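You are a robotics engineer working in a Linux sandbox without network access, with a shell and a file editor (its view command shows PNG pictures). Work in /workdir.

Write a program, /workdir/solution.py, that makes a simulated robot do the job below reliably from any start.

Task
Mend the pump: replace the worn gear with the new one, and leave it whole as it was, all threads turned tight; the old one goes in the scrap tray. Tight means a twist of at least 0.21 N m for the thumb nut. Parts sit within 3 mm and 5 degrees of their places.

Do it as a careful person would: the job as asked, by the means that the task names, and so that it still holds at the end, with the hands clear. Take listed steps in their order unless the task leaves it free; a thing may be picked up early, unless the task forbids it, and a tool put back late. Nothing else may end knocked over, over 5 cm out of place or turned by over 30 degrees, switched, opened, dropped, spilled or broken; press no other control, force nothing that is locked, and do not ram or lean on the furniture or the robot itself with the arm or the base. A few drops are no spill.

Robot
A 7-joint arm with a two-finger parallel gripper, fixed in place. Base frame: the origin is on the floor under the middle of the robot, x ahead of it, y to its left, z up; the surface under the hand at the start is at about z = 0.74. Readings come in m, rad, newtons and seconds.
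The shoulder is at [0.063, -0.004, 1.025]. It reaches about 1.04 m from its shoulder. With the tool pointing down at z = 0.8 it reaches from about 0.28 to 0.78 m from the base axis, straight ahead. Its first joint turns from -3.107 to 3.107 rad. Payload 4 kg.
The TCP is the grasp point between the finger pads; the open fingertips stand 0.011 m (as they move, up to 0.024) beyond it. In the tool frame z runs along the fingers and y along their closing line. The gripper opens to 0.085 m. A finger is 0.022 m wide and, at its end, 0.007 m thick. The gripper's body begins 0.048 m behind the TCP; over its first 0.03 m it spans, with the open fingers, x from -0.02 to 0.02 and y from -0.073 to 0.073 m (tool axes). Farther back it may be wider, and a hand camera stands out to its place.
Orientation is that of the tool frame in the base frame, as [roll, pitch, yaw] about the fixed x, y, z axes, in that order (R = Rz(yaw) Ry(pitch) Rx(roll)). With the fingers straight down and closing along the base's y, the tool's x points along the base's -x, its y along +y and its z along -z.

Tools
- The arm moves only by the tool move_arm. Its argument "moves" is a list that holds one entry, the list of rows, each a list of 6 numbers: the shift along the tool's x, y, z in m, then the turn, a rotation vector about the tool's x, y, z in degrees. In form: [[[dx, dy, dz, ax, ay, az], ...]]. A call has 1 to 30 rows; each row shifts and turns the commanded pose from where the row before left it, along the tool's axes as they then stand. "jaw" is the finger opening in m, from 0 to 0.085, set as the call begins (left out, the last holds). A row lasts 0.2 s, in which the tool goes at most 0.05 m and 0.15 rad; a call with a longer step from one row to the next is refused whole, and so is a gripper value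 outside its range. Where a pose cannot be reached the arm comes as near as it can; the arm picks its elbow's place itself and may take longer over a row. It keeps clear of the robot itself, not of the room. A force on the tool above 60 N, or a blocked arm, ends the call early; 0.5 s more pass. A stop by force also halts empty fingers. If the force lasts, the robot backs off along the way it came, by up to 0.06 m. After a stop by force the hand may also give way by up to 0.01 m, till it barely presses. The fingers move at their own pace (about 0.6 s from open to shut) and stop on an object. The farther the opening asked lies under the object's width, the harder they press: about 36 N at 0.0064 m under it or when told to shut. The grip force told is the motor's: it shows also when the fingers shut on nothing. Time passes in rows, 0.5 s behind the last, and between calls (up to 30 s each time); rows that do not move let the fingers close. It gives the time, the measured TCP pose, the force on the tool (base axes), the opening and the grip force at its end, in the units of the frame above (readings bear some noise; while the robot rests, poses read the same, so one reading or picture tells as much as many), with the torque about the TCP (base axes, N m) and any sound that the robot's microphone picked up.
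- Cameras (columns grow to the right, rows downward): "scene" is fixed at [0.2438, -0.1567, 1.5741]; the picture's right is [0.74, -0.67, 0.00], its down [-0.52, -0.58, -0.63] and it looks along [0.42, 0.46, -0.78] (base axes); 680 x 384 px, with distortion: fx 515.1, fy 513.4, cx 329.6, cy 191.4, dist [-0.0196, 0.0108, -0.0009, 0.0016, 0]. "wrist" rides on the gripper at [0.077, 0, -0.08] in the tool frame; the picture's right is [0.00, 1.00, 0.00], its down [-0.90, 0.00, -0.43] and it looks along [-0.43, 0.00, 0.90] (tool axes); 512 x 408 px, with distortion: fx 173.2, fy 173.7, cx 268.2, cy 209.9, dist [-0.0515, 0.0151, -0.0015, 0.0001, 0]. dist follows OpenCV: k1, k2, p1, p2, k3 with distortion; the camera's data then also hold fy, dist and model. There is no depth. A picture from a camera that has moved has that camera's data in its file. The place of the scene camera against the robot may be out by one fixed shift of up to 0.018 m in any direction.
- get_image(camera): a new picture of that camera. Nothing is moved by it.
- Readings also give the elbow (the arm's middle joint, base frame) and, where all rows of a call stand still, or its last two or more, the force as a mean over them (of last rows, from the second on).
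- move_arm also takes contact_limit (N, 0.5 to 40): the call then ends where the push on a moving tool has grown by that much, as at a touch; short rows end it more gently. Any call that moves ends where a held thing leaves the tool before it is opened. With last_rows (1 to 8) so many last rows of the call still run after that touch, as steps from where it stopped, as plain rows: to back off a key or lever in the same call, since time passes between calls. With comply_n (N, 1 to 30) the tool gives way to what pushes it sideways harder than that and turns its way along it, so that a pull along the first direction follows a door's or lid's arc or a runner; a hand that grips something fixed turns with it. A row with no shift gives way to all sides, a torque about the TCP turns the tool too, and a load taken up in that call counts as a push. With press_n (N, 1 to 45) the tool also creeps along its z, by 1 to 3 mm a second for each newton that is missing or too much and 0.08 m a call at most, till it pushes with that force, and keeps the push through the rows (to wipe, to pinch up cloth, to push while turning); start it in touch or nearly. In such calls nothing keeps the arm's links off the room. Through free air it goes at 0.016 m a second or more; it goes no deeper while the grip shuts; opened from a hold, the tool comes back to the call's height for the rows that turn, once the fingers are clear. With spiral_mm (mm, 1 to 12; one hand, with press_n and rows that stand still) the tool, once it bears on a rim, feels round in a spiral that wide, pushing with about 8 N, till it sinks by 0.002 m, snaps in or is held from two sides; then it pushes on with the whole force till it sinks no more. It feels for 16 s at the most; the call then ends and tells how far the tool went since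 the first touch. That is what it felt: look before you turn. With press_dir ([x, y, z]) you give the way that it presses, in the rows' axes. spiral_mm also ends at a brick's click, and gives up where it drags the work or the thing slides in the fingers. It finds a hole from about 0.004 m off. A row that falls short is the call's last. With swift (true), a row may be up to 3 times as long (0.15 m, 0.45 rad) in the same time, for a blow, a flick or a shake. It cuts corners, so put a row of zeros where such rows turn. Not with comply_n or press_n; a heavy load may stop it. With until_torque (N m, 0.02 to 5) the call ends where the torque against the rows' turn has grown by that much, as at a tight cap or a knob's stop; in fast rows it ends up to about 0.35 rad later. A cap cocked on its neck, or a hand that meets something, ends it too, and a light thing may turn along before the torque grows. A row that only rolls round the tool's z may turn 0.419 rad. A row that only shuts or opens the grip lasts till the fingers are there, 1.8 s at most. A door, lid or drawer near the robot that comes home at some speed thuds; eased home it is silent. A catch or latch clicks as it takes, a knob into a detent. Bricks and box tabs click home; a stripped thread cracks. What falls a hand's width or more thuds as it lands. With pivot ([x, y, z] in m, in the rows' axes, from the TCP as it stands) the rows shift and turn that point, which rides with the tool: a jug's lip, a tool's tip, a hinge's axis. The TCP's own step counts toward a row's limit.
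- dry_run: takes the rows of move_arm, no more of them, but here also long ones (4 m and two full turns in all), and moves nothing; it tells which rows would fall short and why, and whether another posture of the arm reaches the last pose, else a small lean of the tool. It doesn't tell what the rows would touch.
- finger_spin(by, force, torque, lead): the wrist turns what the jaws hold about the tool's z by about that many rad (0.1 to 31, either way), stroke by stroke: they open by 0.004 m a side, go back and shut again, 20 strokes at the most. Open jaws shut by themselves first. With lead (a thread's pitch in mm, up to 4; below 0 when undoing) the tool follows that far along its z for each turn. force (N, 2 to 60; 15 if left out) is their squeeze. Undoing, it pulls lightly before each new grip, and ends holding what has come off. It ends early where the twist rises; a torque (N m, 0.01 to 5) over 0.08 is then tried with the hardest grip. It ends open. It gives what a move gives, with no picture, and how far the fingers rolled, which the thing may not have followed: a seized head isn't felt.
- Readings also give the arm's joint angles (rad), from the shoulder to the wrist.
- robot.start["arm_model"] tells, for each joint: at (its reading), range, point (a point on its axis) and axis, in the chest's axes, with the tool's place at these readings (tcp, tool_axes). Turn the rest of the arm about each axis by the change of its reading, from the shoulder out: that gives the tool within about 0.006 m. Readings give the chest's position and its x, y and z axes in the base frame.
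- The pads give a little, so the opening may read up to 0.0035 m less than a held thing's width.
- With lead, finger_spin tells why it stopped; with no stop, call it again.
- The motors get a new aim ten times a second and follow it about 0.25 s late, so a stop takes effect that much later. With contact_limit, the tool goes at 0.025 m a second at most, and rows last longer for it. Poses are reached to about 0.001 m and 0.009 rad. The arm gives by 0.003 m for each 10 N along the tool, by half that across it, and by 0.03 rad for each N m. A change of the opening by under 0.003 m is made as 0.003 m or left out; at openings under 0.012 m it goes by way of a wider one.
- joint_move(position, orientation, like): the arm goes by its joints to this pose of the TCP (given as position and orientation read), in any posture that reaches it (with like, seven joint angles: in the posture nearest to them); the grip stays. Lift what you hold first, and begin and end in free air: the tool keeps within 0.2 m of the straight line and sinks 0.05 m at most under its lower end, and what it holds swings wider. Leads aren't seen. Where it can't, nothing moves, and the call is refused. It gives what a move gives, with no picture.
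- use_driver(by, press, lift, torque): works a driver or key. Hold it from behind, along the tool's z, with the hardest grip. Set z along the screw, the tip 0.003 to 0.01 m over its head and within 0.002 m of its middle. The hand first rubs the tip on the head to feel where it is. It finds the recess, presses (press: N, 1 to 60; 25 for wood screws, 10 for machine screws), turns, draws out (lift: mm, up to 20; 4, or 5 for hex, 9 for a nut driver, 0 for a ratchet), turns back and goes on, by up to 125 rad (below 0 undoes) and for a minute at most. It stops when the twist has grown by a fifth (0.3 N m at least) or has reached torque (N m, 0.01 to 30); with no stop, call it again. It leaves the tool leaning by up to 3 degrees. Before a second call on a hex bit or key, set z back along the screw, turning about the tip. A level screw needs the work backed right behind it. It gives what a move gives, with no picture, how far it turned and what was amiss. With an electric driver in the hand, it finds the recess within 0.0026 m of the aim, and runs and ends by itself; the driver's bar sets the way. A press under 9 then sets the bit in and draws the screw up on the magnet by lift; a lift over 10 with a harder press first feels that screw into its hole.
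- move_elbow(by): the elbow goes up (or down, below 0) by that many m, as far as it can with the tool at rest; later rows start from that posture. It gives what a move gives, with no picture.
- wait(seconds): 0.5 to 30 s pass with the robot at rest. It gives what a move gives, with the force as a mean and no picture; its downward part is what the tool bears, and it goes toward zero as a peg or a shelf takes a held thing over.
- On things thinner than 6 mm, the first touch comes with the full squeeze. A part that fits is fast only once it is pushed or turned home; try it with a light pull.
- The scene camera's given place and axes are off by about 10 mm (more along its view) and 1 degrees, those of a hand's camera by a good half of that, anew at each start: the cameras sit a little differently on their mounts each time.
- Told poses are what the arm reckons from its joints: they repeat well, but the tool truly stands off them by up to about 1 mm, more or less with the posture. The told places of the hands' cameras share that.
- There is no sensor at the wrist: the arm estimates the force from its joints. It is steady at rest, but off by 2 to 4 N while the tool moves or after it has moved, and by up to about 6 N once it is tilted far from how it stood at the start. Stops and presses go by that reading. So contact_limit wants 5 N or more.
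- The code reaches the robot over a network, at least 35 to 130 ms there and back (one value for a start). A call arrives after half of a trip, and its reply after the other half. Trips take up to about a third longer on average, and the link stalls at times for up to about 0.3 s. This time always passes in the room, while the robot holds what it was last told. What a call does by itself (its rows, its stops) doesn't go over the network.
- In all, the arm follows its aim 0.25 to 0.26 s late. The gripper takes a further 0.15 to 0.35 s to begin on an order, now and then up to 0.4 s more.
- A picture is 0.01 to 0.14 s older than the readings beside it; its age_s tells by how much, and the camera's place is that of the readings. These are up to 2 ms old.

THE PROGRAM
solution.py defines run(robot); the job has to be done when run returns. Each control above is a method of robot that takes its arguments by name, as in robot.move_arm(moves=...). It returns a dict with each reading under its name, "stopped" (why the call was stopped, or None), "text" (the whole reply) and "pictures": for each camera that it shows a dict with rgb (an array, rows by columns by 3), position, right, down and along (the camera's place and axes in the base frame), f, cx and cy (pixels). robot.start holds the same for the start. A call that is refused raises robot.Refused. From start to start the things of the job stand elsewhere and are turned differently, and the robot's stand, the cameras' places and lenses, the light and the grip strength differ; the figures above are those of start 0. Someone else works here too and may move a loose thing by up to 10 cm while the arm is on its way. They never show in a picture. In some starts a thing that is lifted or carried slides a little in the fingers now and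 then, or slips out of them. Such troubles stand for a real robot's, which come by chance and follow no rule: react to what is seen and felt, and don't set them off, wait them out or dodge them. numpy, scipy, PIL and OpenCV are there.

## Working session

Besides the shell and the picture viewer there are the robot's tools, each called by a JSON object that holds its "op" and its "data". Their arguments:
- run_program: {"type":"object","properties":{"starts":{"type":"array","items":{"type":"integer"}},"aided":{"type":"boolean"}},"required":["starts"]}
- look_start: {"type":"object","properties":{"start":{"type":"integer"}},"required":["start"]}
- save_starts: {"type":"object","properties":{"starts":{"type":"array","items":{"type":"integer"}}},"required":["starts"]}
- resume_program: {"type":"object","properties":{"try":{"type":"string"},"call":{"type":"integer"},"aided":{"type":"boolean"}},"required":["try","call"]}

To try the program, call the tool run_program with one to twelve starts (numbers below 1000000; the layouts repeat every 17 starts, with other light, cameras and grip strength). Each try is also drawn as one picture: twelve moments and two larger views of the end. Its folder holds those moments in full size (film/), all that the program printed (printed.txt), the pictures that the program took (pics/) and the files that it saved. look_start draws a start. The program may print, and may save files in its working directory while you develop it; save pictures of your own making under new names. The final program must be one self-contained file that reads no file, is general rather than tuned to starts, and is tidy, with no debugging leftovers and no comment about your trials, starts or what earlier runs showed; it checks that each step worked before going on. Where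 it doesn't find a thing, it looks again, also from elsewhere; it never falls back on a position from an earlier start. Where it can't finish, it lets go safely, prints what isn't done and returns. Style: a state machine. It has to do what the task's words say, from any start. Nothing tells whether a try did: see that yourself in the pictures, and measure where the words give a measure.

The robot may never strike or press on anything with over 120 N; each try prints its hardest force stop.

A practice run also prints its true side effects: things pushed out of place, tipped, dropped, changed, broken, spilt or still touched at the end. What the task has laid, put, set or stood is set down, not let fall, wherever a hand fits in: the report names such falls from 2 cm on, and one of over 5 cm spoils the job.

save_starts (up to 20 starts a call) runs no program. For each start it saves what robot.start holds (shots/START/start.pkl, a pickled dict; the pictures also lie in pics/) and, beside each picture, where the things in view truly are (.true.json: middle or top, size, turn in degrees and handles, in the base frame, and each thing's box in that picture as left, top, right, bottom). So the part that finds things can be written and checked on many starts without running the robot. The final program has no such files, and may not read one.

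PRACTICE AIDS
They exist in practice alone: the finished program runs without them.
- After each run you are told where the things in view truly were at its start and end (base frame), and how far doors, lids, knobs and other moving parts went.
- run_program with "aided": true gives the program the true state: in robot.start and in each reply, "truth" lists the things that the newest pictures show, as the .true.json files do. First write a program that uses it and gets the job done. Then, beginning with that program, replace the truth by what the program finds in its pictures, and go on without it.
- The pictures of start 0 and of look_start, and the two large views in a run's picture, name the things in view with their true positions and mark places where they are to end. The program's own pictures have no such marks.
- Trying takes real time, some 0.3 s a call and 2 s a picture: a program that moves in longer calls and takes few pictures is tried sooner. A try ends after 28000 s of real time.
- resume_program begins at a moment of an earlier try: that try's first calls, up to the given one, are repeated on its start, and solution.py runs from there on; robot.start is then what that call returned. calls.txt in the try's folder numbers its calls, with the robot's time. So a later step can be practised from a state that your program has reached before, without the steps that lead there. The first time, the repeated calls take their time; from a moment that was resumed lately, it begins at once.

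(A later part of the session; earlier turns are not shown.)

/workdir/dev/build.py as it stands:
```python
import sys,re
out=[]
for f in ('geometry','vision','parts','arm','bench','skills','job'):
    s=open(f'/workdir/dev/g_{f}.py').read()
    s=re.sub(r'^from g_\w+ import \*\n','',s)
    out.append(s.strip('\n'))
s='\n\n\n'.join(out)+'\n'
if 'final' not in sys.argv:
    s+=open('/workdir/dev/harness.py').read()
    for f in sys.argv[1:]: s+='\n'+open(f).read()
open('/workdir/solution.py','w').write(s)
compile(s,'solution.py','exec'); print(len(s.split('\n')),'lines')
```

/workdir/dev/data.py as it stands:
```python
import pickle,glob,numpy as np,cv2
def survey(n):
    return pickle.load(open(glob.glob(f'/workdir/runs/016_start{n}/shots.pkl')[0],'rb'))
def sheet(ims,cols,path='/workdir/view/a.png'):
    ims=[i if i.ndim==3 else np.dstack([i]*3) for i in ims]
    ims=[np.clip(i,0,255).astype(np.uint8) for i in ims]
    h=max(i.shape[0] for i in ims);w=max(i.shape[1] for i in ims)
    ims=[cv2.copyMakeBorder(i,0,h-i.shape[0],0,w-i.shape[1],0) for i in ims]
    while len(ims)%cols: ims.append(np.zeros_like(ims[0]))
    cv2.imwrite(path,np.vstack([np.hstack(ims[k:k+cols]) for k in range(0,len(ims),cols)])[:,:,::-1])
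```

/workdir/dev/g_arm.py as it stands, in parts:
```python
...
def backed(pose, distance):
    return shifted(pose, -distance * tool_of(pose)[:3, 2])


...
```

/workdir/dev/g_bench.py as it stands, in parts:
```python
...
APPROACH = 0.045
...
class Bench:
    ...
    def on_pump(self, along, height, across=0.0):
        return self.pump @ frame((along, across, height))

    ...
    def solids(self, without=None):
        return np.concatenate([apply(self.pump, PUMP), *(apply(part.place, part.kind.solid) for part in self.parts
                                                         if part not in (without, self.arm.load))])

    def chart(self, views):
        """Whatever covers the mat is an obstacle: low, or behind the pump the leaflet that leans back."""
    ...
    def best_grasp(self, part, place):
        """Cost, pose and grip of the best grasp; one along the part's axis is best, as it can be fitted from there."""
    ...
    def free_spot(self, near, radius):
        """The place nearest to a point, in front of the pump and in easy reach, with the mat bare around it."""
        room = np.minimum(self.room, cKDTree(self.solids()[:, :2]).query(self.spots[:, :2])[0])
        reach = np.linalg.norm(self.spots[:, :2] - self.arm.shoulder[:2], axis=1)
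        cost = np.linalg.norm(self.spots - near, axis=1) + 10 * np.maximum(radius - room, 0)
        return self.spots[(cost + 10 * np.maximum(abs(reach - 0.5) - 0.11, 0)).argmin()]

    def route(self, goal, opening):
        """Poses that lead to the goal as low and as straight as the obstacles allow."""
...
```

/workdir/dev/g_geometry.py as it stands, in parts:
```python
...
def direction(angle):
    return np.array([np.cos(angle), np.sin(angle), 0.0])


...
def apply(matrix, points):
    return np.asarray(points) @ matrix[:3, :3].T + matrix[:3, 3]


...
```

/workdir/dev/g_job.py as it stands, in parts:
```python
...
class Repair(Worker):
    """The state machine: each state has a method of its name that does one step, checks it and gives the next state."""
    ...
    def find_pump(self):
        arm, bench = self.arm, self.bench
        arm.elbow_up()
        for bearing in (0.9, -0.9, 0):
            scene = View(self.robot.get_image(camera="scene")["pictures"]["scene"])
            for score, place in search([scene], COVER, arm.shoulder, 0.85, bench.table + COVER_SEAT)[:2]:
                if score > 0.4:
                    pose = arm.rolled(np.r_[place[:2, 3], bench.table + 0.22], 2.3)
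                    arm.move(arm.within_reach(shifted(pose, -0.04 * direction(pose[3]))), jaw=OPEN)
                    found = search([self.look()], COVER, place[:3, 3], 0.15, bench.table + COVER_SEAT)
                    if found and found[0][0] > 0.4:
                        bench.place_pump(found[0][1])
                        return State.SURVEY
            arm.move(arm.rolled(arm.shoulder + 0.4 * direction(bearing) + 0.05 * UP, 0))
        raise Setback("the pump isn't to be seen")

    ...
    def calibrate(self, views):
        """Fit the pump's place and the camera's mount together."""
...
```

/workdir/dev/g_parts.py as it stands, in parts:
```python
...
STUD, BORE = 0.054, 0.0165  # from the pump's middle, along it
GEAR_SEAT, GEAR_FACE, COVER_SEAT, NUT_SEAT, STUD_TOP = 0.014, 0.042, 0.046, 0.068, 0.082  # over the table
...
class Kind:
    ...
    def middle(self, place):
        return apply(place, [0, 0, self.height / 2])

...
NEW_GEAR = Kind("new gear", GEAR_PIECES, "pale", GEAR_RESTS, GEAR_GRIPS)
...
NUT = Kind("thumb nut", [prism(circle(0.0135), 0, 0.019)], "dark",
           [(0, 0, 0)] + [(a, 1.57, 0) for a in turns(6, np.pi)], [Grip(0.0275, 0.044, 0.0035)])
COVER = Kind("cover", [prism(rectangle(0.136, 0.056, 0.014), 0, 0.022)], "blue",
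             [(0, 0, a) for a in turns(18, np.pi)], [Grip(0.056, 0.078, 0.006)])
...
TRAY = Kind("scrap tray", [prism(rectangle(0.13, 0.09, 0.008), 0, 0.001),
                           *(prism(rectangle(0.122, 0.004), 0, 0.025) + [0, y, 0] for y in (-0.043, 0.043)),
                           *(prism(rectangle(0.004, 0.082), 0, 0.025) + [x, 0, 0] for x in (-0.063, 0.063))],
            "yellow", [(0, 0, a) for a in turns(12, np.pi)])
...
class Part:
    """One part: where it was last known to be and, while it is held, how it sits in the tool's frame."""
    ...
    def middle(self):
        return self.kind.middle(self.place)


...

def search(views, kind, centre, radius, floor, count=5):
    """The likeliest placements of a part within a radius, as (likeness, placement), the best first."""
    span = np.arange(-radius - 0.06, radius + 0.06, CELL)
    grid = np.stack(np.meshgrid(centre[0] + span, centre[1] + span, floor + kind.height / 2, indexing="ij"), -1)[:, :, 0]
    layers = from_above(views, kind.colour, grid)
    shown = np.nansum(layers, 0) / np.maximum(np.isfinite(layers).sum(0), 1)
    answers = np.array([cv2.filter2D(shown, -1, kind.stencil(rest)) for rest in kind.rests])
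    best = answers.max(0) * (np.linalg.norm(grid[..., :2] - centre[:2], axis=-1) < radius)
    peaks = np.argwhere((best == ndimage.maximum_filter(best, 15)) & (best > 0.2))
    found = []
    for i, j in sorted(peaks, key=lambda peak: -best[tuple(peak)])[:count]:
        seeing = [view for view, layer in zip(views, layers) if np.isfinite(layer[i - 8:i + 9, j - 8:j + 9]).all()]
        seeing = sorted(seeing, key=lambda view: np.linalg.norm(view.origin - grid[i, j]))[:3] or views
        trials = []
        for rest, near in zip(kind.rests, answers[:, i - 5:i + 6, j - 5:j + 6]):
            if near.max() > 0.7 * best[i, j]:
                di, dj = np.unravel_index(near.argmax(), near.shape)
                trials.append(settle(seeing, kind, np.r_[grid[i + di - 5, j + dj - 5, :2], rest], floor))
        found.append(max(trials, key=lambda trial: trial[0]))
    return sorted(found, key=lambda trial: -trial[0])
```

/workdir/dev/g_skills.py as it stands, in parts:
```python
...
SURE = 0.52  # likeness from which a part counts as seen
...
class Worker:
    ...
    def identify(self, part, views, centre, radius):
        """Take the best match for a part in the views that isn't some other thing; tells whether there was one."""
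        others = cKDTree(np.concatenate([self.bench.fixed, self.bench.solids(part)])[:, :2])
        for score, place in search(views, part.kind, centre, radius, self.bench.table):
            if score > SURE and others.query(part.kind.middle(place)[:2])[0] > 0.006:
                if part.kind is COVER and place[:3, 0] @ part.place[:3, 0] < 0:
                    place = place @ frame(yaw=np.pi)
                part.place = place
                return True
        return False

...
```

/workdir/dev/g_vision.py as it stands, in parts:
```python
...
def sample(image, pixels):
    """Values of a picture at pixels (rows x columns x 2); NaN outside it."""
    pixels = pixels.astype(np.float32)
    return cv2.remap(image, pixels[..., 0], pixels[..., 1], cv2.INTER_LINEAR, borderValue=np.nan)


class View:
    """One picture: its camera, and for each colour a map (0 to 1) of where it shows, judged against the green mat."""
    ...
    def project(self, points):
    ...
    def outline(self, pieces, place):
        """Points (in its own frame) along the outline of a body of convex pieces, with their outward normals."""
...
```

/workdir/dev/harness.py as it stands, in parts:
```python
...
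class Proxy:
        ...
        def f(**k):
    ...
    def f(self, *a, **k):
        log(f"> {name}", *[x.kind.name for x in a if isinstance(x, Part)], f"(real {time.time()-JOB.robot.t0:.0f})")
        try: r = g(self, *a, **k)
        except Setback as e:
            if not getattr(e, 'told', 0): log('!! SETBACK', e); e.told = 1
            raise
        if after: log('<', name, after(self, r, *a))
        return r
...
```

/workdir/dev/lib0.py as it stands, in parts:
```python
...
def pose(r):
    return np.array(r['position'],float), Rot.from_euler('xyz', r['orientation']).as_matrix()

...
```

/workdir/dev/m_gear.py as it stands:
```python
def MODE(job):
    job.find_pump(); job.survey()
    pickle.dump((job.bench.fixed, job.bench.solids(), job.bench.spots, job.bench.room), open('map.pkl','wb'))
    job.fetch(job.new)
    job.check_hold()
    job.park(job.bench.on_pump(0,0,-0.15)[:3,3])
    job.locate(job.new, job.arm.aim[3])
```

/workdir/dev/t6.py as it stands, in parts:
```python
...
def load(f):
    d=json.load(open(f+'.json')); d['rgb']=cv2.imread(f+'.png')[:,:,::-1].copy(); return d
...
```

```bash
cd /workdir/dev; python3 - <<'EOF'
s=open('g_vision.py').read()
s=s.replace('''    pixels = pixels.astype(np.float32)
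    return cv2''','''    if not pixels.size:
        return np.zeros(pixels.shape[:2])
    pixels = pixels.astype(np.float32)
    return cv2''')
open('g_vision.py','w').write(s)
s=open('g_job.py').read()
s=s.replace("bench.table + 0.22], 2.3)","bench.table + 0.24], 1.5)").replace("-0.04 * direction(pose[3])","-0.05 * direction(pose[3])").replace("if found and found[0][0] > 0.4:","if found and found[0][0] > 0.25:")
open('g_job.py','w').write(s)
EOF
cat > rep.py <<'EOF'
import pickle,glob,sys,time
from g_job import *
from data import sheet
np.set_printoptions(suppress=True,precision=4,linewidth=170)
def pic(run,n):
    (k,p,truth),mount,table,pump,pose=pickle.load(open(f'/workdir/runs/{run}/pic{n:03d}.pkl','rb'))
    return dict(p=p,truth=truth,mount=mount,table=table,pump=pump,pose=pose)
def nums(run): return sorted(int(f[-7:-4]) for f in glob.glob(f'/workdir/runs/{run}/pic*.pkl'))
def overlay(d,items,size=64,scale=3,centre=None,mount=None):
    v=View(d['p'],d['mount'] if mount is None else mount)
    c=np.round(v.project(items[0][0].middle(items[0][1]) if centre is None else np.array(centre))).astype(int)-size//2
    big=cv2.copyMakeBorder(d['p']['rgb'],300,300,300,300,0)
    im=cv2.resize(big[c[1]+300:c[1]+300+size,c[0]+300:c[0]+300+size],None,fx=scale,fy=scale,interpolation=cv2.INTER_CUBIC)
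    for (kind,F),col in zip(items,[(255,0,0),(0,0,255),(255,255,0)]):
        p,n=v.outline(kind.pieces,F)
        for q in v.project(apply(F,p)):
            u=np.round((q-c+0.5)*scale-0.5).astype(int)
            if 0<=u[0]<size*scale and 0<=u[1]<size*scale: im[u[1],u[0]]=col
    return im
class FakeRobot:
    def __init__(s,n): s.start=pickle.load(open(f'/workdir/shots/{n}/start.pkl','rb'))
EOF
cat > t9.py <<'EOF'
from rep import *
ims=[]
for N in (3,4,13):
    run=f'018_start{N}'; D=[pic(run,n) for n in nums(run)[2:11]]
    job=Repair(FakeRobot(N)); b=job.bench; b.pump=D[0]['pump']
    views=[View(d['p'],job.mount) for d in D]
    job.calibrate(views)
    job.cover = Part(COVER, b.on_pump(0, COVER_SEAT)); job.nuts = [Part(NUT, b.on_pump(side * STUD, NUT_SEAT)) for side in (-1, 1)]
    job.tray, job.new = Part(TRAY, b.pump), Part(NEW_GEAR, b.pump); b.parts=[job.cover,*job.nuts]
    for part in (job.tray,job.new):
        t0=time.time(); print(job.identify(part,views,b.pump[:3,3],0.42),part.middle,time.time()-t0); b.parts.append(part)
    b.chart(views)
    im=np.full((500,500,3),255.)
    P=np.concatenate([b.fixed,b.solids()]); P=P[np.argsort(P[:,2])]
    ij=lambda P:(np.clip(((1.1-P[:,0])*500).astype(int),0,499),np.clip(((0.75-P[:,1])*500).astype(int),0,499))
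    im[ij(b.spots[b.room>0.06])]=(0,200,0)
    im[ij(P)]=cv2.applyColorMap(np.clip((P[:,2]-0.74)*900,0,255).astype(np.uint8),cv2.COLORMAP_JET)[:,0,::-1]
    ims.append(im)
    job.arm.aim=D[-1]['pose']
    t0=time.time(); c,pose,grip=b.best_grasp(job.new,job.new.place); print(c,pose,grip,time.time()-t0)
    t0=time.time(); print(np.array(b.route(backed(pose,APPROACH),0.03)),time.time()-t0)
    print(b.free_spot(b.on_pump(0,0,-0.15)[:3,3],0.1))
sheet(ims,3)
EOF
python3 t9.py
```

```text
True [ 0.6995 -0.0406  0.7525] 0.7258772850036621
True [ 0.6205 -0.0391  0.7641] 18.846620082855225
3.185092735654698 [ 0.6313 -0.0402  0.8    -0.1018  0.001   0.0101] Grip(width=0.012, opening=0.03, tips=0.0345) 0.14551782608032227
[[ 0.6333  0.2194  0.8853 -2.288  -0.0039 -0.0014]
 [ 0.6318 -0.0403  0.855  -0.1018  0.001   0.0101]
 [ 0.6318 -0.0403  0.845  -0.1018  0.001   0.0101]] 0.027959346771240234
[0.4539 0.1997 0.74  ]
True [0.7173 0.0894 0.7525] 0.590214729309082
True [0.7345 0.3341 0.765 ] 18.271060705184937
3.3585326377873725 [ 0.7314  0.3341  0.8007  0.      0.     -0.1745] Grip(width=0.012, opening=0.03, tips=0.0345) 0.14076018333435059
[[ 0.6798  0.3231  0.8848 -2.3    -0.0039 -0.0013]
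 [ 0.7236  0.3341  0.855   0.      0.     -0.1745]
 [ 0.7236  0.3341  0.845   0.      0.     -0.1745]] 0.027074813842773438
[0.504  0.3001 0.74  ]
True [0.653  0.0601 0.7525] 0.4971139430999756
True [0.5395 0.0985 0.764 ] 18.345261812210083
3.2296128184872828 [ 0.5289  0.0949  0.7998  0.3287  0.0065 -0.019 ] Grip(width=0.012, opening=0.03, tips=0.0345) 0.1038212776184082
[[ 0.6238  0.3187  0.8849 -2.29    0.0005 -0.0025]
 [ 0.528   0.0946  0.855   0.3287  0.0065 -0.019 ]
 [ 0.528   0.0946  0.8448  0.3287  0.0065 -0.019 ]] 0.02590489387512207
[0.454  0.2997 0.74  ]
```

View /workdir/view/a.png

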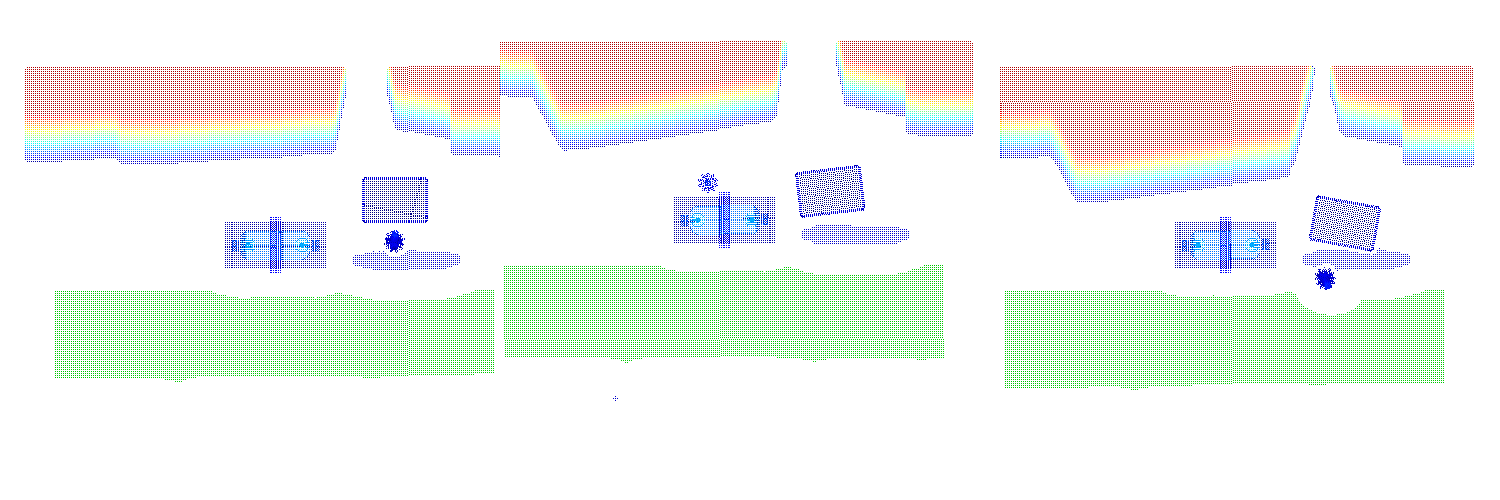

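```bash
cd /workdir/dev; python3 - <<'EOF'
s=open('g_parts.py').read()
s=s.replace('''def search(views, kind, centre, radius, floor, count=5):
    """The likeliest placements of a part within a radius, as (likeness, placement), the best first."""''','''def search(views, kind, centre, radius, floor, allowed=lambda point: True):
    """The likeliest placements of a part within a radius, as (likeness, placement), the best first."""''')
s=s.replace('''    peaks = np.argwhere((best == ndimage.maximum_filter(best, 15)) & (best > 0.2))
    found = []
    for i, j in sorted(peaks, key=lambda peak: -best[tuple(peak)])[:count]:''','''    peaks = [(i, j) for i, j in np.argwhere((best == ndimage.maximum_filter(best, 15)) & (best > 0.2))
             if allowed(grid[i, j])]
    found = []
    for i, j in sorted(peaks, key=lambda peak: -best[peak])[:6]:''')
s=s.replace('''        found.append(max(trials, key=lambda trial: trial[0]))
''','''        found.append(max(trials, key=lambda trial: trial[0]))
        if found[-1][0] > 0.68:
            break
''')
open('g_parts.py','w').write(s)
s=open('g_skills.py').read()
s=s.replace('''        for score, place in search(views, part.kind, centre, radius, self.bench.table):
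            if score > SURE and others.query(part.kind.middle(place)[:2])[0] > 0.006:''','''
        def vacant(point):
            return others.query(point[:2])[0] > 0.006

        for score, place in search(views, part.kind, centre, radius, self.bench.table, vacant):
            if score > SURE and vacant(part.kind.middle(place)):''')
open('g_skills.py','w').write(s)
EOF
python3 build.py m_gear.py
```

```text
1197 lines
```

{"op": "run_program", "data": {"starts": [3,4,13,14], "aided": true}}

```text
start 3: the program ran to its end; ended at 104 s after 56 calls; force stops 0; side effects: none; picture: runs/019_start3/film.png
truly, at the start (base frame, m): new gear middle [0.621, -0.039, 0.764], turned -160.0 degrees; pump gasket middle [0.61, 0.2, 0.791], turned -90.0 degrees; pump cover middle [0.61, 0.2, 0.797], turned -90.0 degrees; thumb nut middle [0.61, 0.254, 0.817], turned -90.0 degrees; thumb nut middle [0.61, 0.146, 0.817], turned -90.0 degrees; scrap tray top [0.7, -0.04, 0.744], turned -90.0 degrees; scrap tray middle [0.7, -0.04, 0.752], turned -90.0 degrees
truly, at the end (base frame, m): new gear middle [0.457, 0.2, 0.765], turned -177.0 degrees; pump gasket middle [0.61, 0.2, 0.791], turned -90.0 degrees; pump cover middle [0.61, 0.2, 0.797], turned -90.0 degrees; thumb nut middle [0.61, 0.254, 0.817], turned -90.0 degrees; thumb nut middle [0.61, 0.146, 0.817], turned -90.0 degrees; scrap tray top [0.7, -0.04, 0.744], turned -90.0 degrees; scrap tray middle [0.7, -0.04, 0.752], turned -90.0 degrees

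start 4: the program ran to its end; ended at 86 s after 54 calls; force stops 0; side effects: none; picture: runs/019_start4/film.png
truly, at the start (base frame, m): new gear middle [0.735, 0.334, 0.765], turned -143.0 degrees; pump gasket middle [0.66, 0.3, 0.791], turned -90.0 degrees; pump cover middle [0.66, 0.3, 0.797], turned -90.0 degrees; thumb nut middle [0.66, 0.354, 0.817], turned -90.0 degrees; thumb nut middle [0.66, 0.246, 0.817], turned -90.0 degrees; scrap tray top [0.717, 0.09, 0.744], turned -83.0 degrees; scrap tray middle [0.717, 0.09, 0.752], turned -83.0 degrees
truly, at the end (base frame, m): new gear middle [0.508, 0.3, 0.765], turned -143.0 degrees; pump gasket middle [0.66, 0.3, 0.791], turned -90.0 degrees; pump cover middle [0.66, 0.3, 0.797], turned -90.0 degrees; thumb nut middle [0.66, 0.354, 0.817], turned -90.0 degrees; thumb nut middle [0.66, 0.246, 0.817], turned -90.0 degrees; scrap tray top [0.717, 0.09, 0.744], turned -83.0 degrees; scrap tray middle [0.717, 0.09, 0.752], turned -83.0 degrees

start 13: the program ran to its end; ended at 101 s after 51 calls; force stops 0; side effects: none; picture: runs/019_start13/film.png
truly, at the start (base frame, m): new gear middle [0.539, 0.098, 0.764], turned 141.0 degrees; pump gasket middle [0.61, 0.3, 0.791], turned -90.0 degrees; pump cover middle [0.61, 0.3, 0.797], turned -90.0 degrees; thumb nut middle [0.61, 0.354, 0.817], turned -90.0 degrees; thumb nut middle [0.61, 0.246, 0.817], turned -90.0 degrees; scrap tray top [0.654, 0.06, 0.744], turned 81.0 degrees; scrap tray middle [0.654, 0.06, 0.752], turned 81.0 degrees
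truly, at the end (base frame, m): new gear middle [0.458, 0.3, 0.765], turned 171.0 degrees; pump gasket middle [0.61, 0.3, 0.791], turned -90.0 degrees; pump cover middle [0.61, 0.3, 0.797], turned -90.0 degrees; thumb nut middle [0.61, 0.354, 0.817], turned -90.0 degrees; thumb nut middle [0.61, 0.246, 0.817], turned -90.0 degrees; scrap tray top [0.654, 0.06, 0.744], turned 81.0 degrees; scrap tray middle [0.654, 0.06, 0.752], turned 81.0 degrees; leaflet middle [0.816, 0.394, 0.873], turned -83.0 degrees

start 14: the program ran to its end; ended at 35 s after 26 calls; force stops 0; side effects: none; picture: runs/019_start14/film.png
truly, at the start (base frame, m): new gear middle [0.691, 0.08, 0.758], turned -59.0 degrees; pump gasket middle [0.66, 0.25, 0.791], turned -90.0 degrees; pump cover middle [0.66, 0.25, 0.797], turned -90.0 degrees; thumb nut middle [0.66, 0.304, 0.817], turned -90.0 degrees; thumb nut middle [0.66, 0.196, 0.817], turned -90.0 degrees; scrap tray top [0.751, 0.01, 0.744], turned -91.0 degrees
truly, at the end (base frame, m): new gear middle [0.691, 0.08, 0.758], turned -59.0 degrees; pump gasket middle [0.66, 0.25, 0.791], turned -90.0 degrees; pump cover middle [0.66, 0.25, 0.797], turned -90.0 degrees; thumb nut middle [0.66, 0.304, 0.817], turned -90.0 degrees; thumb nut middle [0.66, 0.196, 0.817], turned -90.0 degrees; scrap tray top [0.751, 0.01, 0.744], turned -91.0 degrees; scrap tray middle [0.751, 0.01, 0.752], turned -91.0 degrees; leaflet middle [0.838, 0.31, 0.873], turned -89.0 degrees
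):
  File "solution.py", line 1184, in run
    MODE(JOB)
    ~~~~^^^^^
  File "solution.py", line 1193, in MODE
    job.fetch(job.new)
    ~~~~~~~~~^^^^^^^^^
  File "solution.py", line 1014, in fetch
    self.pick(part)
    ~~~~~~~~~^^^^^^
  File "solution.py", line 1156, in f
    try: r = g(self, *a, **k)
             ~^^^^^^^^^^^^^^^
  File "solution.py", line 722, in pick
    self.approach(part)
    ~~~~~~~~~~~~~^^^^^^
  File "solution.py", line 689, in approach
    raise Setback(f"the hand doesn't fit in at the {part.kind.name}")
<run_path>.Setback: the hand doesn't fit in at the new gear
```

```bash
cd /workdir/dev; ls -la; wc -l g_*.py; ls ../runs | tail -20
```

```text
total 184
drwxr-xr-x 2 agent agent  4096 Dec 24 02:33 .
drwxr-xr-x 9 agent agent  4096 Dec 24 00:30 ..
-rw-r--r-- 1 agent agent   469 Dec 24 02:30 build.py
-rw-r--r-- 1 agent agent   608 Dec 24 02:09 data.py
-rw-r--r-- 1 agent agent  7328 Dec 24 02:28 g_arm.py
-rw-r--r-- 1 agent agent  6765 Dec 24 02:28 g_bench.py
-rw-r--r-- 1 agent agent  2160 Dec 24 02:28 g_geometry.py
-rw-r--r-- 1 agent agent 15011 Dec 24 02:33 g_job.py
-rw-r--r-- 1 agent agent  6320 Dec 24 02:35 g_parts.py
-rw-r--r-- 1 agent agent  9033 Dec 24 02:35 g_skills.py
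-rw-r--r-- 1 agent agent  7378 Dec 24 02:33 g_vision.py
-rw-r--r-- 1 agent agent  1627 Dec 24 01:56 hand_overlay.py
-rw-r--r-- 1 agent agent  3647 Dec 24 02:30 harness.py
-rw-r--r-- 1 agent agent  3429 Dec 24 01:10 lib0.py
-rw-r--r-- 1 agent agent   292 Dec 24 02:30 m_gear.py
-rw-r--r-- 1 agent agent  3658 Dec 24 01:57 motion0.py
-rw-r--r-- 1 agent agent   176 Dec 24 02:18 mount12.npy
-rw-r--r-- 1 agent agent   176 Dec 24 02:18 mount13.npy
-rw-r--r-- 1 agent agent   176 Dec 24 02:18 mount14.npy
-rw-r--r-- 1 agent agent   176 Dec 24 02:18 mount15.npy
-rw-r--r-- 1 agent agent   176 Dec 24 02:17 mount3.npy
-rw-r--r-- 1 agent agent   176 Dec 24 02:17 mount4.npy
-rw-r--r-- 1 agent agent   176 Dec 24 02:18 mount6.npy
-rw-r--r-- 1 agent agent   176 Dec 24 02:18 mount9.npy
-rw-r--r-- 1 agent agent  1239 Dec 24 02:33 rep.py
-rw-r--r-- 1 agent agent  5228 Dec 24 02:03 survey.py
-rw-r--r-- 1 agent agent  1971 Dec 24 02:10 t1.py
-rw-r--r-- 1 agent agent   559 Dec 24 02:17 t2.py
-rw-r--r-- 1 agent agent  1856 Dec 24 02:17 t3.py
-rw-r--r-- 1 agent agent  1822 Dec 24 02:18 t4.py
-rw-r--r-- 1 agent agent  1189 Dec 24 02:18 t5.py
-rw-r--r-- 1 agent agent  1251 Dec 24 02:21 t6.py
-rw-r--r-- 1 agent agent  1013 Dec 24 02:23 t7.py
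-rw-r--r-- 1 agent agent   712 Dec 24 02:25 t8.py
-rw-r--r-- 1 agent agent  1324 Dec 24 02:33 t9.py
-rw-r--r-- 1 agent agent  2840 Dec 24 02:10 vis0.py
  159 g_arm.py
  121 g_bench.py
   67 g_geometry.py
  333 g_job.py
  116 g_parts.py
  186 g_skills.py
  135 g_vision.py
 1117 total
013_start0
014_start0
016_start12
016_start13
016_start14
016_start15
016_start3
016_start4
016_start6
016_start9
017_start19
017_start3
018_start13
018_start14
018_start3
018_start4
019_start13
019_start14
019_start3
019_start4
```

```bash
cd /workdir/dev; cat g_geometry.py g_vision.py g_parts.py
```

```text
"""Mend the gear pump: open it, swap the worn gear for the new one, close it and tighten the nuts."""
import itertools
from collections import Counter, namedtuple
from enum import Enum, auto

import cv2
import numpy as np
from scipy import ndimage
from scipy.spatial import ConvexHull, cKDTree
from scipy.spatial.transform import Rotation

# ---------------------------------------------------------------- geometry

UP = np.array([0.0, 0.0, 1.0])


def wrap(angle, period=2 * np.pi):
    return (angle + period / 2) % period - period / 2


def direction(angle):
    return np.array([np.cos(angle), np.sin(angle), 0.0])


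def frame(position=(0, 0, 0), yaw=0.0, tilt=0.0, spin=0.0):
    """4 x 4 placement: its z leans by tilt toward the direction yaw, and it is turned by spin about that z."""
    matrix = np.eye(4)
    matrix[:3, :3] = Rotation.from_euler("ZYZ", [yaw, tilt, spin]).as_matrix()
    matrix[:3, 3] = position
    return matrix


def apply(matrix, points):
    return np.asarray(points) @ matrix[:3, :3].T + matrix[:3, 3]


def turns(count, period=2 * np.pi):
    return np.arange(count) * period / count


def yaw_of(matrix):
    return np.arctan2(matrix[1, 0], matrix[0, 0])


def prism(outline, low, high):
    return np.array([[x, y, z] for z in (low, high) for x, y in outline])


def circle(radius, count=20):
    return [radius * direction(a)[:2] for a in turns(count)]


def rectangle(length, width, corner=0.0):
    return [np.array([sx * (length / 2 - corner), sy * (width / 2 - corner)]) + corner * direction(a)[:2]
            for k, (sx, sy) in enumerate([(1, 1), (-1, 1), (-1, -1), (1, -1)])
            for a in np.linspace(k, k + 1, 5 if corner else 1) * np.pi / 2]


def filled(pieces, cell=0.004):
    """Points that fill a body of convex pieces."""
    points = list(pieces)
    for piece in pieces:
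        axes = [np.linspace(a, b, int((b - a) / cell) + 2) for a, b in zip(piece.min(0), piece.max(0))]
        grid = np.stack(np.meshgrid(*axes), -1).reshape(-1, 3)
        faces = ConvexHull(piece).equations
        points.append(grid[(grid @ faces[:, :3].T + faces[:, 3]).max(1) < 1e-6])
    return np.concatenate(points)
from g_geometry import *
# ---------------------------------------------------------------- pictures


def ramp(value, zero, one):
    return np.clip((value - zero) / (one - zero), 0, 1)


def sample(image, pixels):
    """Values of a picture at pixels (rows x columns x 2); NaN outside it."""
    if not pixels.size:
        return np.zeros(pixels.shape[:2])
    pixels = pixels.astype(np.float32)
    return cv2.remap(image, pixels[..., 0], pixels[..., 1], cv2.INTER_LINEAR, borderValue=np.nan)


class View:
    """One picture: its camera, and for each colour a map (0 to 1) of where it shows, judged against the green mat."""

    def __init__(self, picture, mount=None):
        self.origin = np.array(picture["position"], float)
        self.axes = np.array([picture["right"], picture["down"], picture["along"]], float)
        self.focal = np.array([picture["f"], picture.get("fy", picture["f"])])
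        self.centre = np.array([picture["cx"], picture["cy"]])
        self.dist = picture.get("dist", np.zeros(5))
        self.mount = np.zeros(6) if mount is None else mount
        rgb = cv2.GaussianBlur(picture["rgb"].astype(np.float32), (0, 0), 0.7)
        if mount is not None:  # below the fingertips the hand camera sees mostly the hand
            rgb = rgb[:int(self.centre[1] + 0.19 * self.focal[1])]
        log = np.log(rgb + 8)
        red, blue = log[..., 0] - log[..., 1], log[..., 2] - log[..., 1]
        mat = (red + blue < -0.14) & (abs(red - blue) < 0.35)
        mat |= mat.sum() < 100
        red, blue = red - np.median(red[mat]), blue - np.median(blue[mat])
        light = rgb.mean(-1) / np.median(rgb[mat].mean(-1))
        grey = ramp(red + blue, 0.03, 0.21) * ramp(abs(red - blue), 0.55, 0.25)
        self.maps = {
            "thing": ramp(np.hypot(red, blue), 0.04, 0.14),
            "pale": grey * ramp(light, 0.35, 0.5),
            "dark": grey * ramp(light, 0.95, 0.65),
            "blue": ramp(blue - red, 0.15, 0.6),
            "yellow": ramp(-blue, 0.05, 0.4),
            "brown": ramp(red, 0.22, 0.4) * ramp(red, 0.85, 0.65) * ramp(blue, -0.6, -0.4),
            "light": light,
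        }

    def project(self, points):
        local = ((points - self.origin) @ self.axes.T - self.mount[:3]) @ cv2.Rodrigues(self.mount[3:])[0]
        x, y = np.moveaxis(np.clip(local[..., :2] / np.maximum(local[..., 2:], 1e-3), -2.5, 2.5), -1, 0)
        k1, k2, p1, p2, k3 = self.dist
        r2 = x * x + y * y
        radial = 1 + r2 * (k1 + r2 * (k2 + r2 * k3))
        u = x * radial + 2 * p1 * x * y + p2 * (r2 + 2 * x * x)
        v = y * radial + 2 * p2 * x * y + p1 * (r2 + 2 * y * y)
        return np.stack([u, v], -1) * self.focal + self.centre

    def outline(self, pieces, place):
        """Points (in its own frame) along the outline of a body of convex pieces, with their outward normals."""
        points, ahead, hulls = [], [], []
        for piece in pieces:
            pixels = self.project(apply(place, piece))
            ring = cv2.convexHull(pixels.astype(np.float32), returnPoints=False).ravel()
            after = np.roll(ring, -1)
            sides = pixels[after] - pixels[ring]
            ends = np.r_[0, np.cumsum(np.linalg.norm(sides, axis=1) + 1e-9)]
            at = np.interp(np.arange(0.5, ends[-1], max(1.5, ends[-1] / 150)), ends, np.arange(len(ends)))
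            side = at.astype(int)
            edge = piece[after[side]] - piece[ring[side]]
            points.append(piece[ring[side]] + (at - side)[:, None] * edge)
            ahead.append(points[-1] + 0.01 * edge)
            hulls.append((pixels[ring], sides[:, ::-1] * [1, -1]))
        owner = np.repeat(np.arange(len(pieces)), [len(p) for p in points])
        points = np.concatenate(points)
        pixels = self.project(apply(place, points))
        normals = (self.project(apply(place, np.concatenate(ahead))) - pixels)[:, ::-1] * [1, -1]
        normals /= np.linalg.norm(normals, axis=1, keepdims=True) + 1e-12
        free = np.ones(len(points), bool)
        for index, (corners, outward) in enumerate(hulls):
            beyond = (pixels + 0.7 * normals) @ outward.T - (corners * outward).sum(1)
            free &= (beyond.max(1) > 0) | (owner == index)
        return points[free], normals[free]

    def edges(self, pieces, colour, place, reach):
        """For each outline point in view: the nearest strong edge of the colour within reach (pixels) of it."""
        points, normals = self.outline(pieces, place)
        pixels = self.project(apply(place, points))
        steps = np.arange(-reach - 1.5, reach + 1.6, 0.5)
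        values = sample(self.maps[colour], pixels[:, None] + steps[:, None] * normals[:, None])
        seen = ~np.isnan(values).any(1)
        drop = values[seen, :-6] - values[seen, 6:]
        slope = values[seen, 2:-4] - values[seen, 4:-2]
        best = (drop + slope - 0.2 * abs(steps[3:-3]) / reach).argmax(1)
        near = np.maximum(slope, 0) ** 2 * (abs(np.arange(slope.shape[1]) - best[:, None]) <= 2) + 1e-9
        offset = near @ steps[3:-3] / near.sum(1)
        strength = np.maximum(drop[np.arange(len(best)), best], 0)
        return points[seen], normals[seen], pixels[seen] + offset[:, None] * normals[seen], strength

    def contrast(self, pieces, colour, place):
        """For each outline point: how much more of the colour lies inside than outside; NaN where out of view."""
        points, normals = self.outline(pieces, place)
        pixels = self.project(apply(place, points))
        inside, outside = sample(self.maps[colour], np.array([pixels - 1.3 * normals, pixels + 1.3 * normals]))
        return inside - outside


def fit(views, bodies, place_of, start, spread, reaches):
    """Adjust the figures of place_of till the bodies (pieces, colour) lie on their edges in the views."""
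    count = len(start)
    start, spread = np.r_[start, np.zeros(len(bodies))], np.r_[spread, np.full(len(bodies), 0.1)]
    figures = start.copy()  # the last ones tell how far each colour bleeds over its edge, in pixels
    for reach in reaches:
        place = place_of(figures[:count])
        edges = [(view, count + k, *view.edges(*body, place, reach)) for view in views for k, body in enumerate(bodies)]

        def misfit(values):
            place = place_of(values[:count])
            return np.concatenate([((view.project(apply(place, points)) - goals) * normals).sum(1) + values[bleed]
                                   for view, bleed, points, normals, goals, _ in edges])

        miss = misfit(figures)
        slopes = np.transpose([misfit(figures + step) - miss for step in np.diag(spread) * 0.01]) / 0.01
        strength = np.concatenate([edge[-1] for edge in edges]) ** 2
        step = np.zeros(len(figures))
        for _ in range(4):
            weighted = slopes.T * strength / (1 + ((miss + slopes @ step) / (0.25 * reach)) ** 2)
            step = -np.linalg.solve(weighted @ slopes + np.eye(len(step)), weighted @ miss + (figures - start) / spread)
        figures += step * spread
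    return figures[:count]


def likeness(views, body, place):
    """From 0 to 1: how clearly the body's outline shows at that place."""
    contrast = np.concatenate([view.contrast(*body, place) for view in views])
    seen = contrast[~np.isnan(contrast)]
    return (seen + np.clip(seen / 0.35, -1, 1)).sum() / 2 / max(len(seen), 0.6 * len(contrast) / len(views), 1)
from g_vision import *
# ---------------------------------------------------------------- the parts

STUD, BORE = 0.054, 0.0165  # from the pump's middle, along it
GEAR_SEAT, GEAR_FACE, COVER_SEAT, NUT_SEAT, STUD_TOP = 0.014, 0.042, 0.046, 0.068, 0.082  # over the table
TOOTH = 2 * np.pi / 10
PITCH = 0.00125
CELL = 0.002


# A way to hold a part: its width there, the opening on the way in, and how far over its foot the fingertips stay.
Grip = namedtuple("Grip", "width opening tips")


class Kind:
    """A kind of part. Its origin is the middle of its foot; rests are the (yaw, tilt, spin) in which it can lie."""

    def __init__(self, name, pieces, colour, rests, grips=()):
        self.name, self.pieces, self.colour, self.rests, self.grips = name, pieces, colour, rests, grips
        self.body = pieces, colour
        self.corners = np.concatenate(pieces)
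        self.solid = filled(pieces)
        self.height = self.corners[:, 2].max()

    def resting(self, figures, floor):
        """Placement on a floor, from x and y of its middle, yaw, tilt and spin."""
        place = frame((0, 0, 0), *figures[2:5])
        place[:3, 3] = [*(figures[:2] - place[:2, 2] * self.height / 2), floor - (self.corners @ place[2, :3]).min()]
        return place

    def middle(self, place):
        return apply(place, [0, 0, self.height / 2])

    def stencil(self, rest):
        """Filter that answers 1 to the part's footprint in a clear surrounding."""
        half = int(np.abs(self.corners).max() / CELL) + 16
        inside = np.zeros((2 * half + 1,) * 2, np.uint8)
        for piece in self.pieces:
            cells = apply(self.resting(np.r_[0, 0, rest], 0), piece)[:, 1::-1] / CELL + half
            cv2.fillConvexPoly(inside, cv2.convexHull(cells.round().astype(np.int32)), 1)
        around = ndimage.binary_dilation(inside, iterations=5) & (inside == 0)
        return inside / inside.sum() - around / around.sum()


TOOTH_OUTLINE = [(r, side * w) for r, w in [(0.012, 0.0034), (0.016, 0.0027), (0.019, 0.0008)] for side in (-1, 1)]
GEAR_PIECES = [prism(circle(0.005, 10), 0, 0.008), prism(circle(0.013), 0.008, 0.028),
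               prism(circle(0.006, 12), 0.028, 0.05),
               *(apply(frame(yaw=a), prism(TOOTH_OUTLINE, 0.008, 0.028)) for a in turns(10))]
GEAR_RESTS = [(0, 0, a) for a in turns(3, TOOTH)] + [(a, t, TOOTH / 2) for t in (0.53, 1.57, 2.08) for a in turns(12)]
GEAR_GRIPS = [Grip(0.012, 0.03, 0.0345), Grip(0.036, 0.056, 0.007)]  # by the shaft, by the teeth
NEW_GEAR = Kind("new gear", GEAR_PIECES, "pale", GEAR_RESTS, GEAR_GRIPS)
WORN_GEAR = Kind("worn gear", GEAR_PIECES, "brown", GEAR_RESTS, GEAR_GRIPS)
NUT = Kind("thumb nut", [prism(circle(0.0135), 0, 0.019)], "dark",
           [(0, 0, 0)] + [(a, 1.57, 0) for a in turns(6, np.pi)], [Grip(0.0275, 0.044, 0.0035)])
COVER = Kind("cover", [prism(rectangle(0.136, 0.056, 0.014), 0, 0.022)], "blue",
             [(0, 0, a) for a in turns(18, np.pi)], [Grip(0.056, 0.078, 0.006)])
TRAY_FLOOR = 0.004
TRAY = Kind("scrap tray", [prism(rectangle(0.13, 0.09, 0.008), 0, 0.001),
                           *(prism(rectangle(0.122, 0.004), 0, 0.025) + [0, y, 0] for y in (-0.043, 0.043)),
                           *(prism(rectangle(0.004, 0.082), 0, 0.025) + [x, 0, 0] for x in (-0.063, 0.063))],
            "yellow", [(0, 0, a) for a in turns(12, np.pi)])
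PLATE = [prism(rectangle(0.2, 0.09), 0, 0.01)]
PUMP = filled([*PLATE, prism(rectangle(0.136, 0.056, 0.014), 0, COVER_SEAT), prism(rectangle(0.02, 0.11), 0.015, 0.035),
               *(prism(rectangle(0.012, 0.02), 0.042, 0.06) + [side * 0.08, 0, 0] for side in (-1, 1)),
               *(prism(circle(0.004), 0, STUD_TOP) + [side * STUD, 0, 0] for side in (-1, 1))])


class Part:
    """One part: where it was last known to be and, while it is held, how it sits in the tool's frame."""

    def __init__(self, kind, place):
        self.kind, self.place = kind, place
        self.hold = self.grip = None
        self.unscrewed = 0.0

    @property
    def middle(self):
        return self.kind.middle(self.place)


def settle(views, kind, figures, floor, reaches=(5, 3, 2, 2)):
    """Likeness and placement of a part that rests about as the figures say."""
    tipped = figures[3] > 0.1
    spread = [0.01, 0.01, 0.4 if tipped else 1e-5, 0.03 if tipped else 1e-5, 0.3]
    place = kind.resting(fit(views, [kind.body], lambda x: kind.resting(x, floor), figures, spread, reaches), floor)
    return likeness(views, kind.body, place), place


def from_above(views, colour, grid):
    """What each view shows of a colour at the points of a grid; NaN where it doesn't see them."""
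    return np.array([sample(view.maps[colour], view.project(grid)) for view in views])


def search(views, kind, centre, radius, floor, allowed=lambda point: True):
    """The likeliest placements of a part within a radius, as (likeness, placement), the best first."""
    span = np.arange(-radius - 0.06, radius + 0.06, CELL)
    grid = np.stack(np.meshgrid(centre[0] + span, centre[1] + span, floor + kind.height / 2, indexing="ij"), -1)[:, :, 0]
    layers = from_above(views, kind.colour, grid)
    shown = np.nansum(layers, 0) / np.maximum(np.isfinite(layers).sum(0), 1)
    answers = np.array([cv2.filter2D(shown, -1, kind.stencil(rest)) for rest in kind.rests])
    best = answers.max(0) * (np.linalg.norm(grid[..., :2] - centre[:2], axis=-1) < radius)
    peaks = [(i, j) for i, j in np.argwhere((best == ndimage.maximum_filter(best, 15)) & (best > 0.2))
             if allowed(grid[i, j])]
    found = []
    for i, j in sorted(peaks, key=lambda peak: -best[peak])[:6]:
        seeing = [view for view, layer in zip(views, layers) if np.isfinite(layer[i - 8:i + 9, j - 8:j + 9]).all()]
        seeing = sorted(seeing, key=lambda view: np.linalg.norm(view.origin - grid[i, j]))[:3] or views
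        trials = []
        for rest, near in zip(kind.rests, answers[:, i - 5:i + 6, j - 5:j + 6]):
            if near.max() > 0.7 * best[i, j]:
                di, dj = np.unravel_index(near.argmax(), near.shape)
                trials.append(settle(seeing, kind, np.r_[grid[i + di - 5, j + dj - 5, :2], rest], floor))
        found.append(max(trials, key=lambda trial: trial[0]))
        if found[-1][0] > 0.68:
            break
    return sorted(found, key=lambda trial: -trial[0])
```

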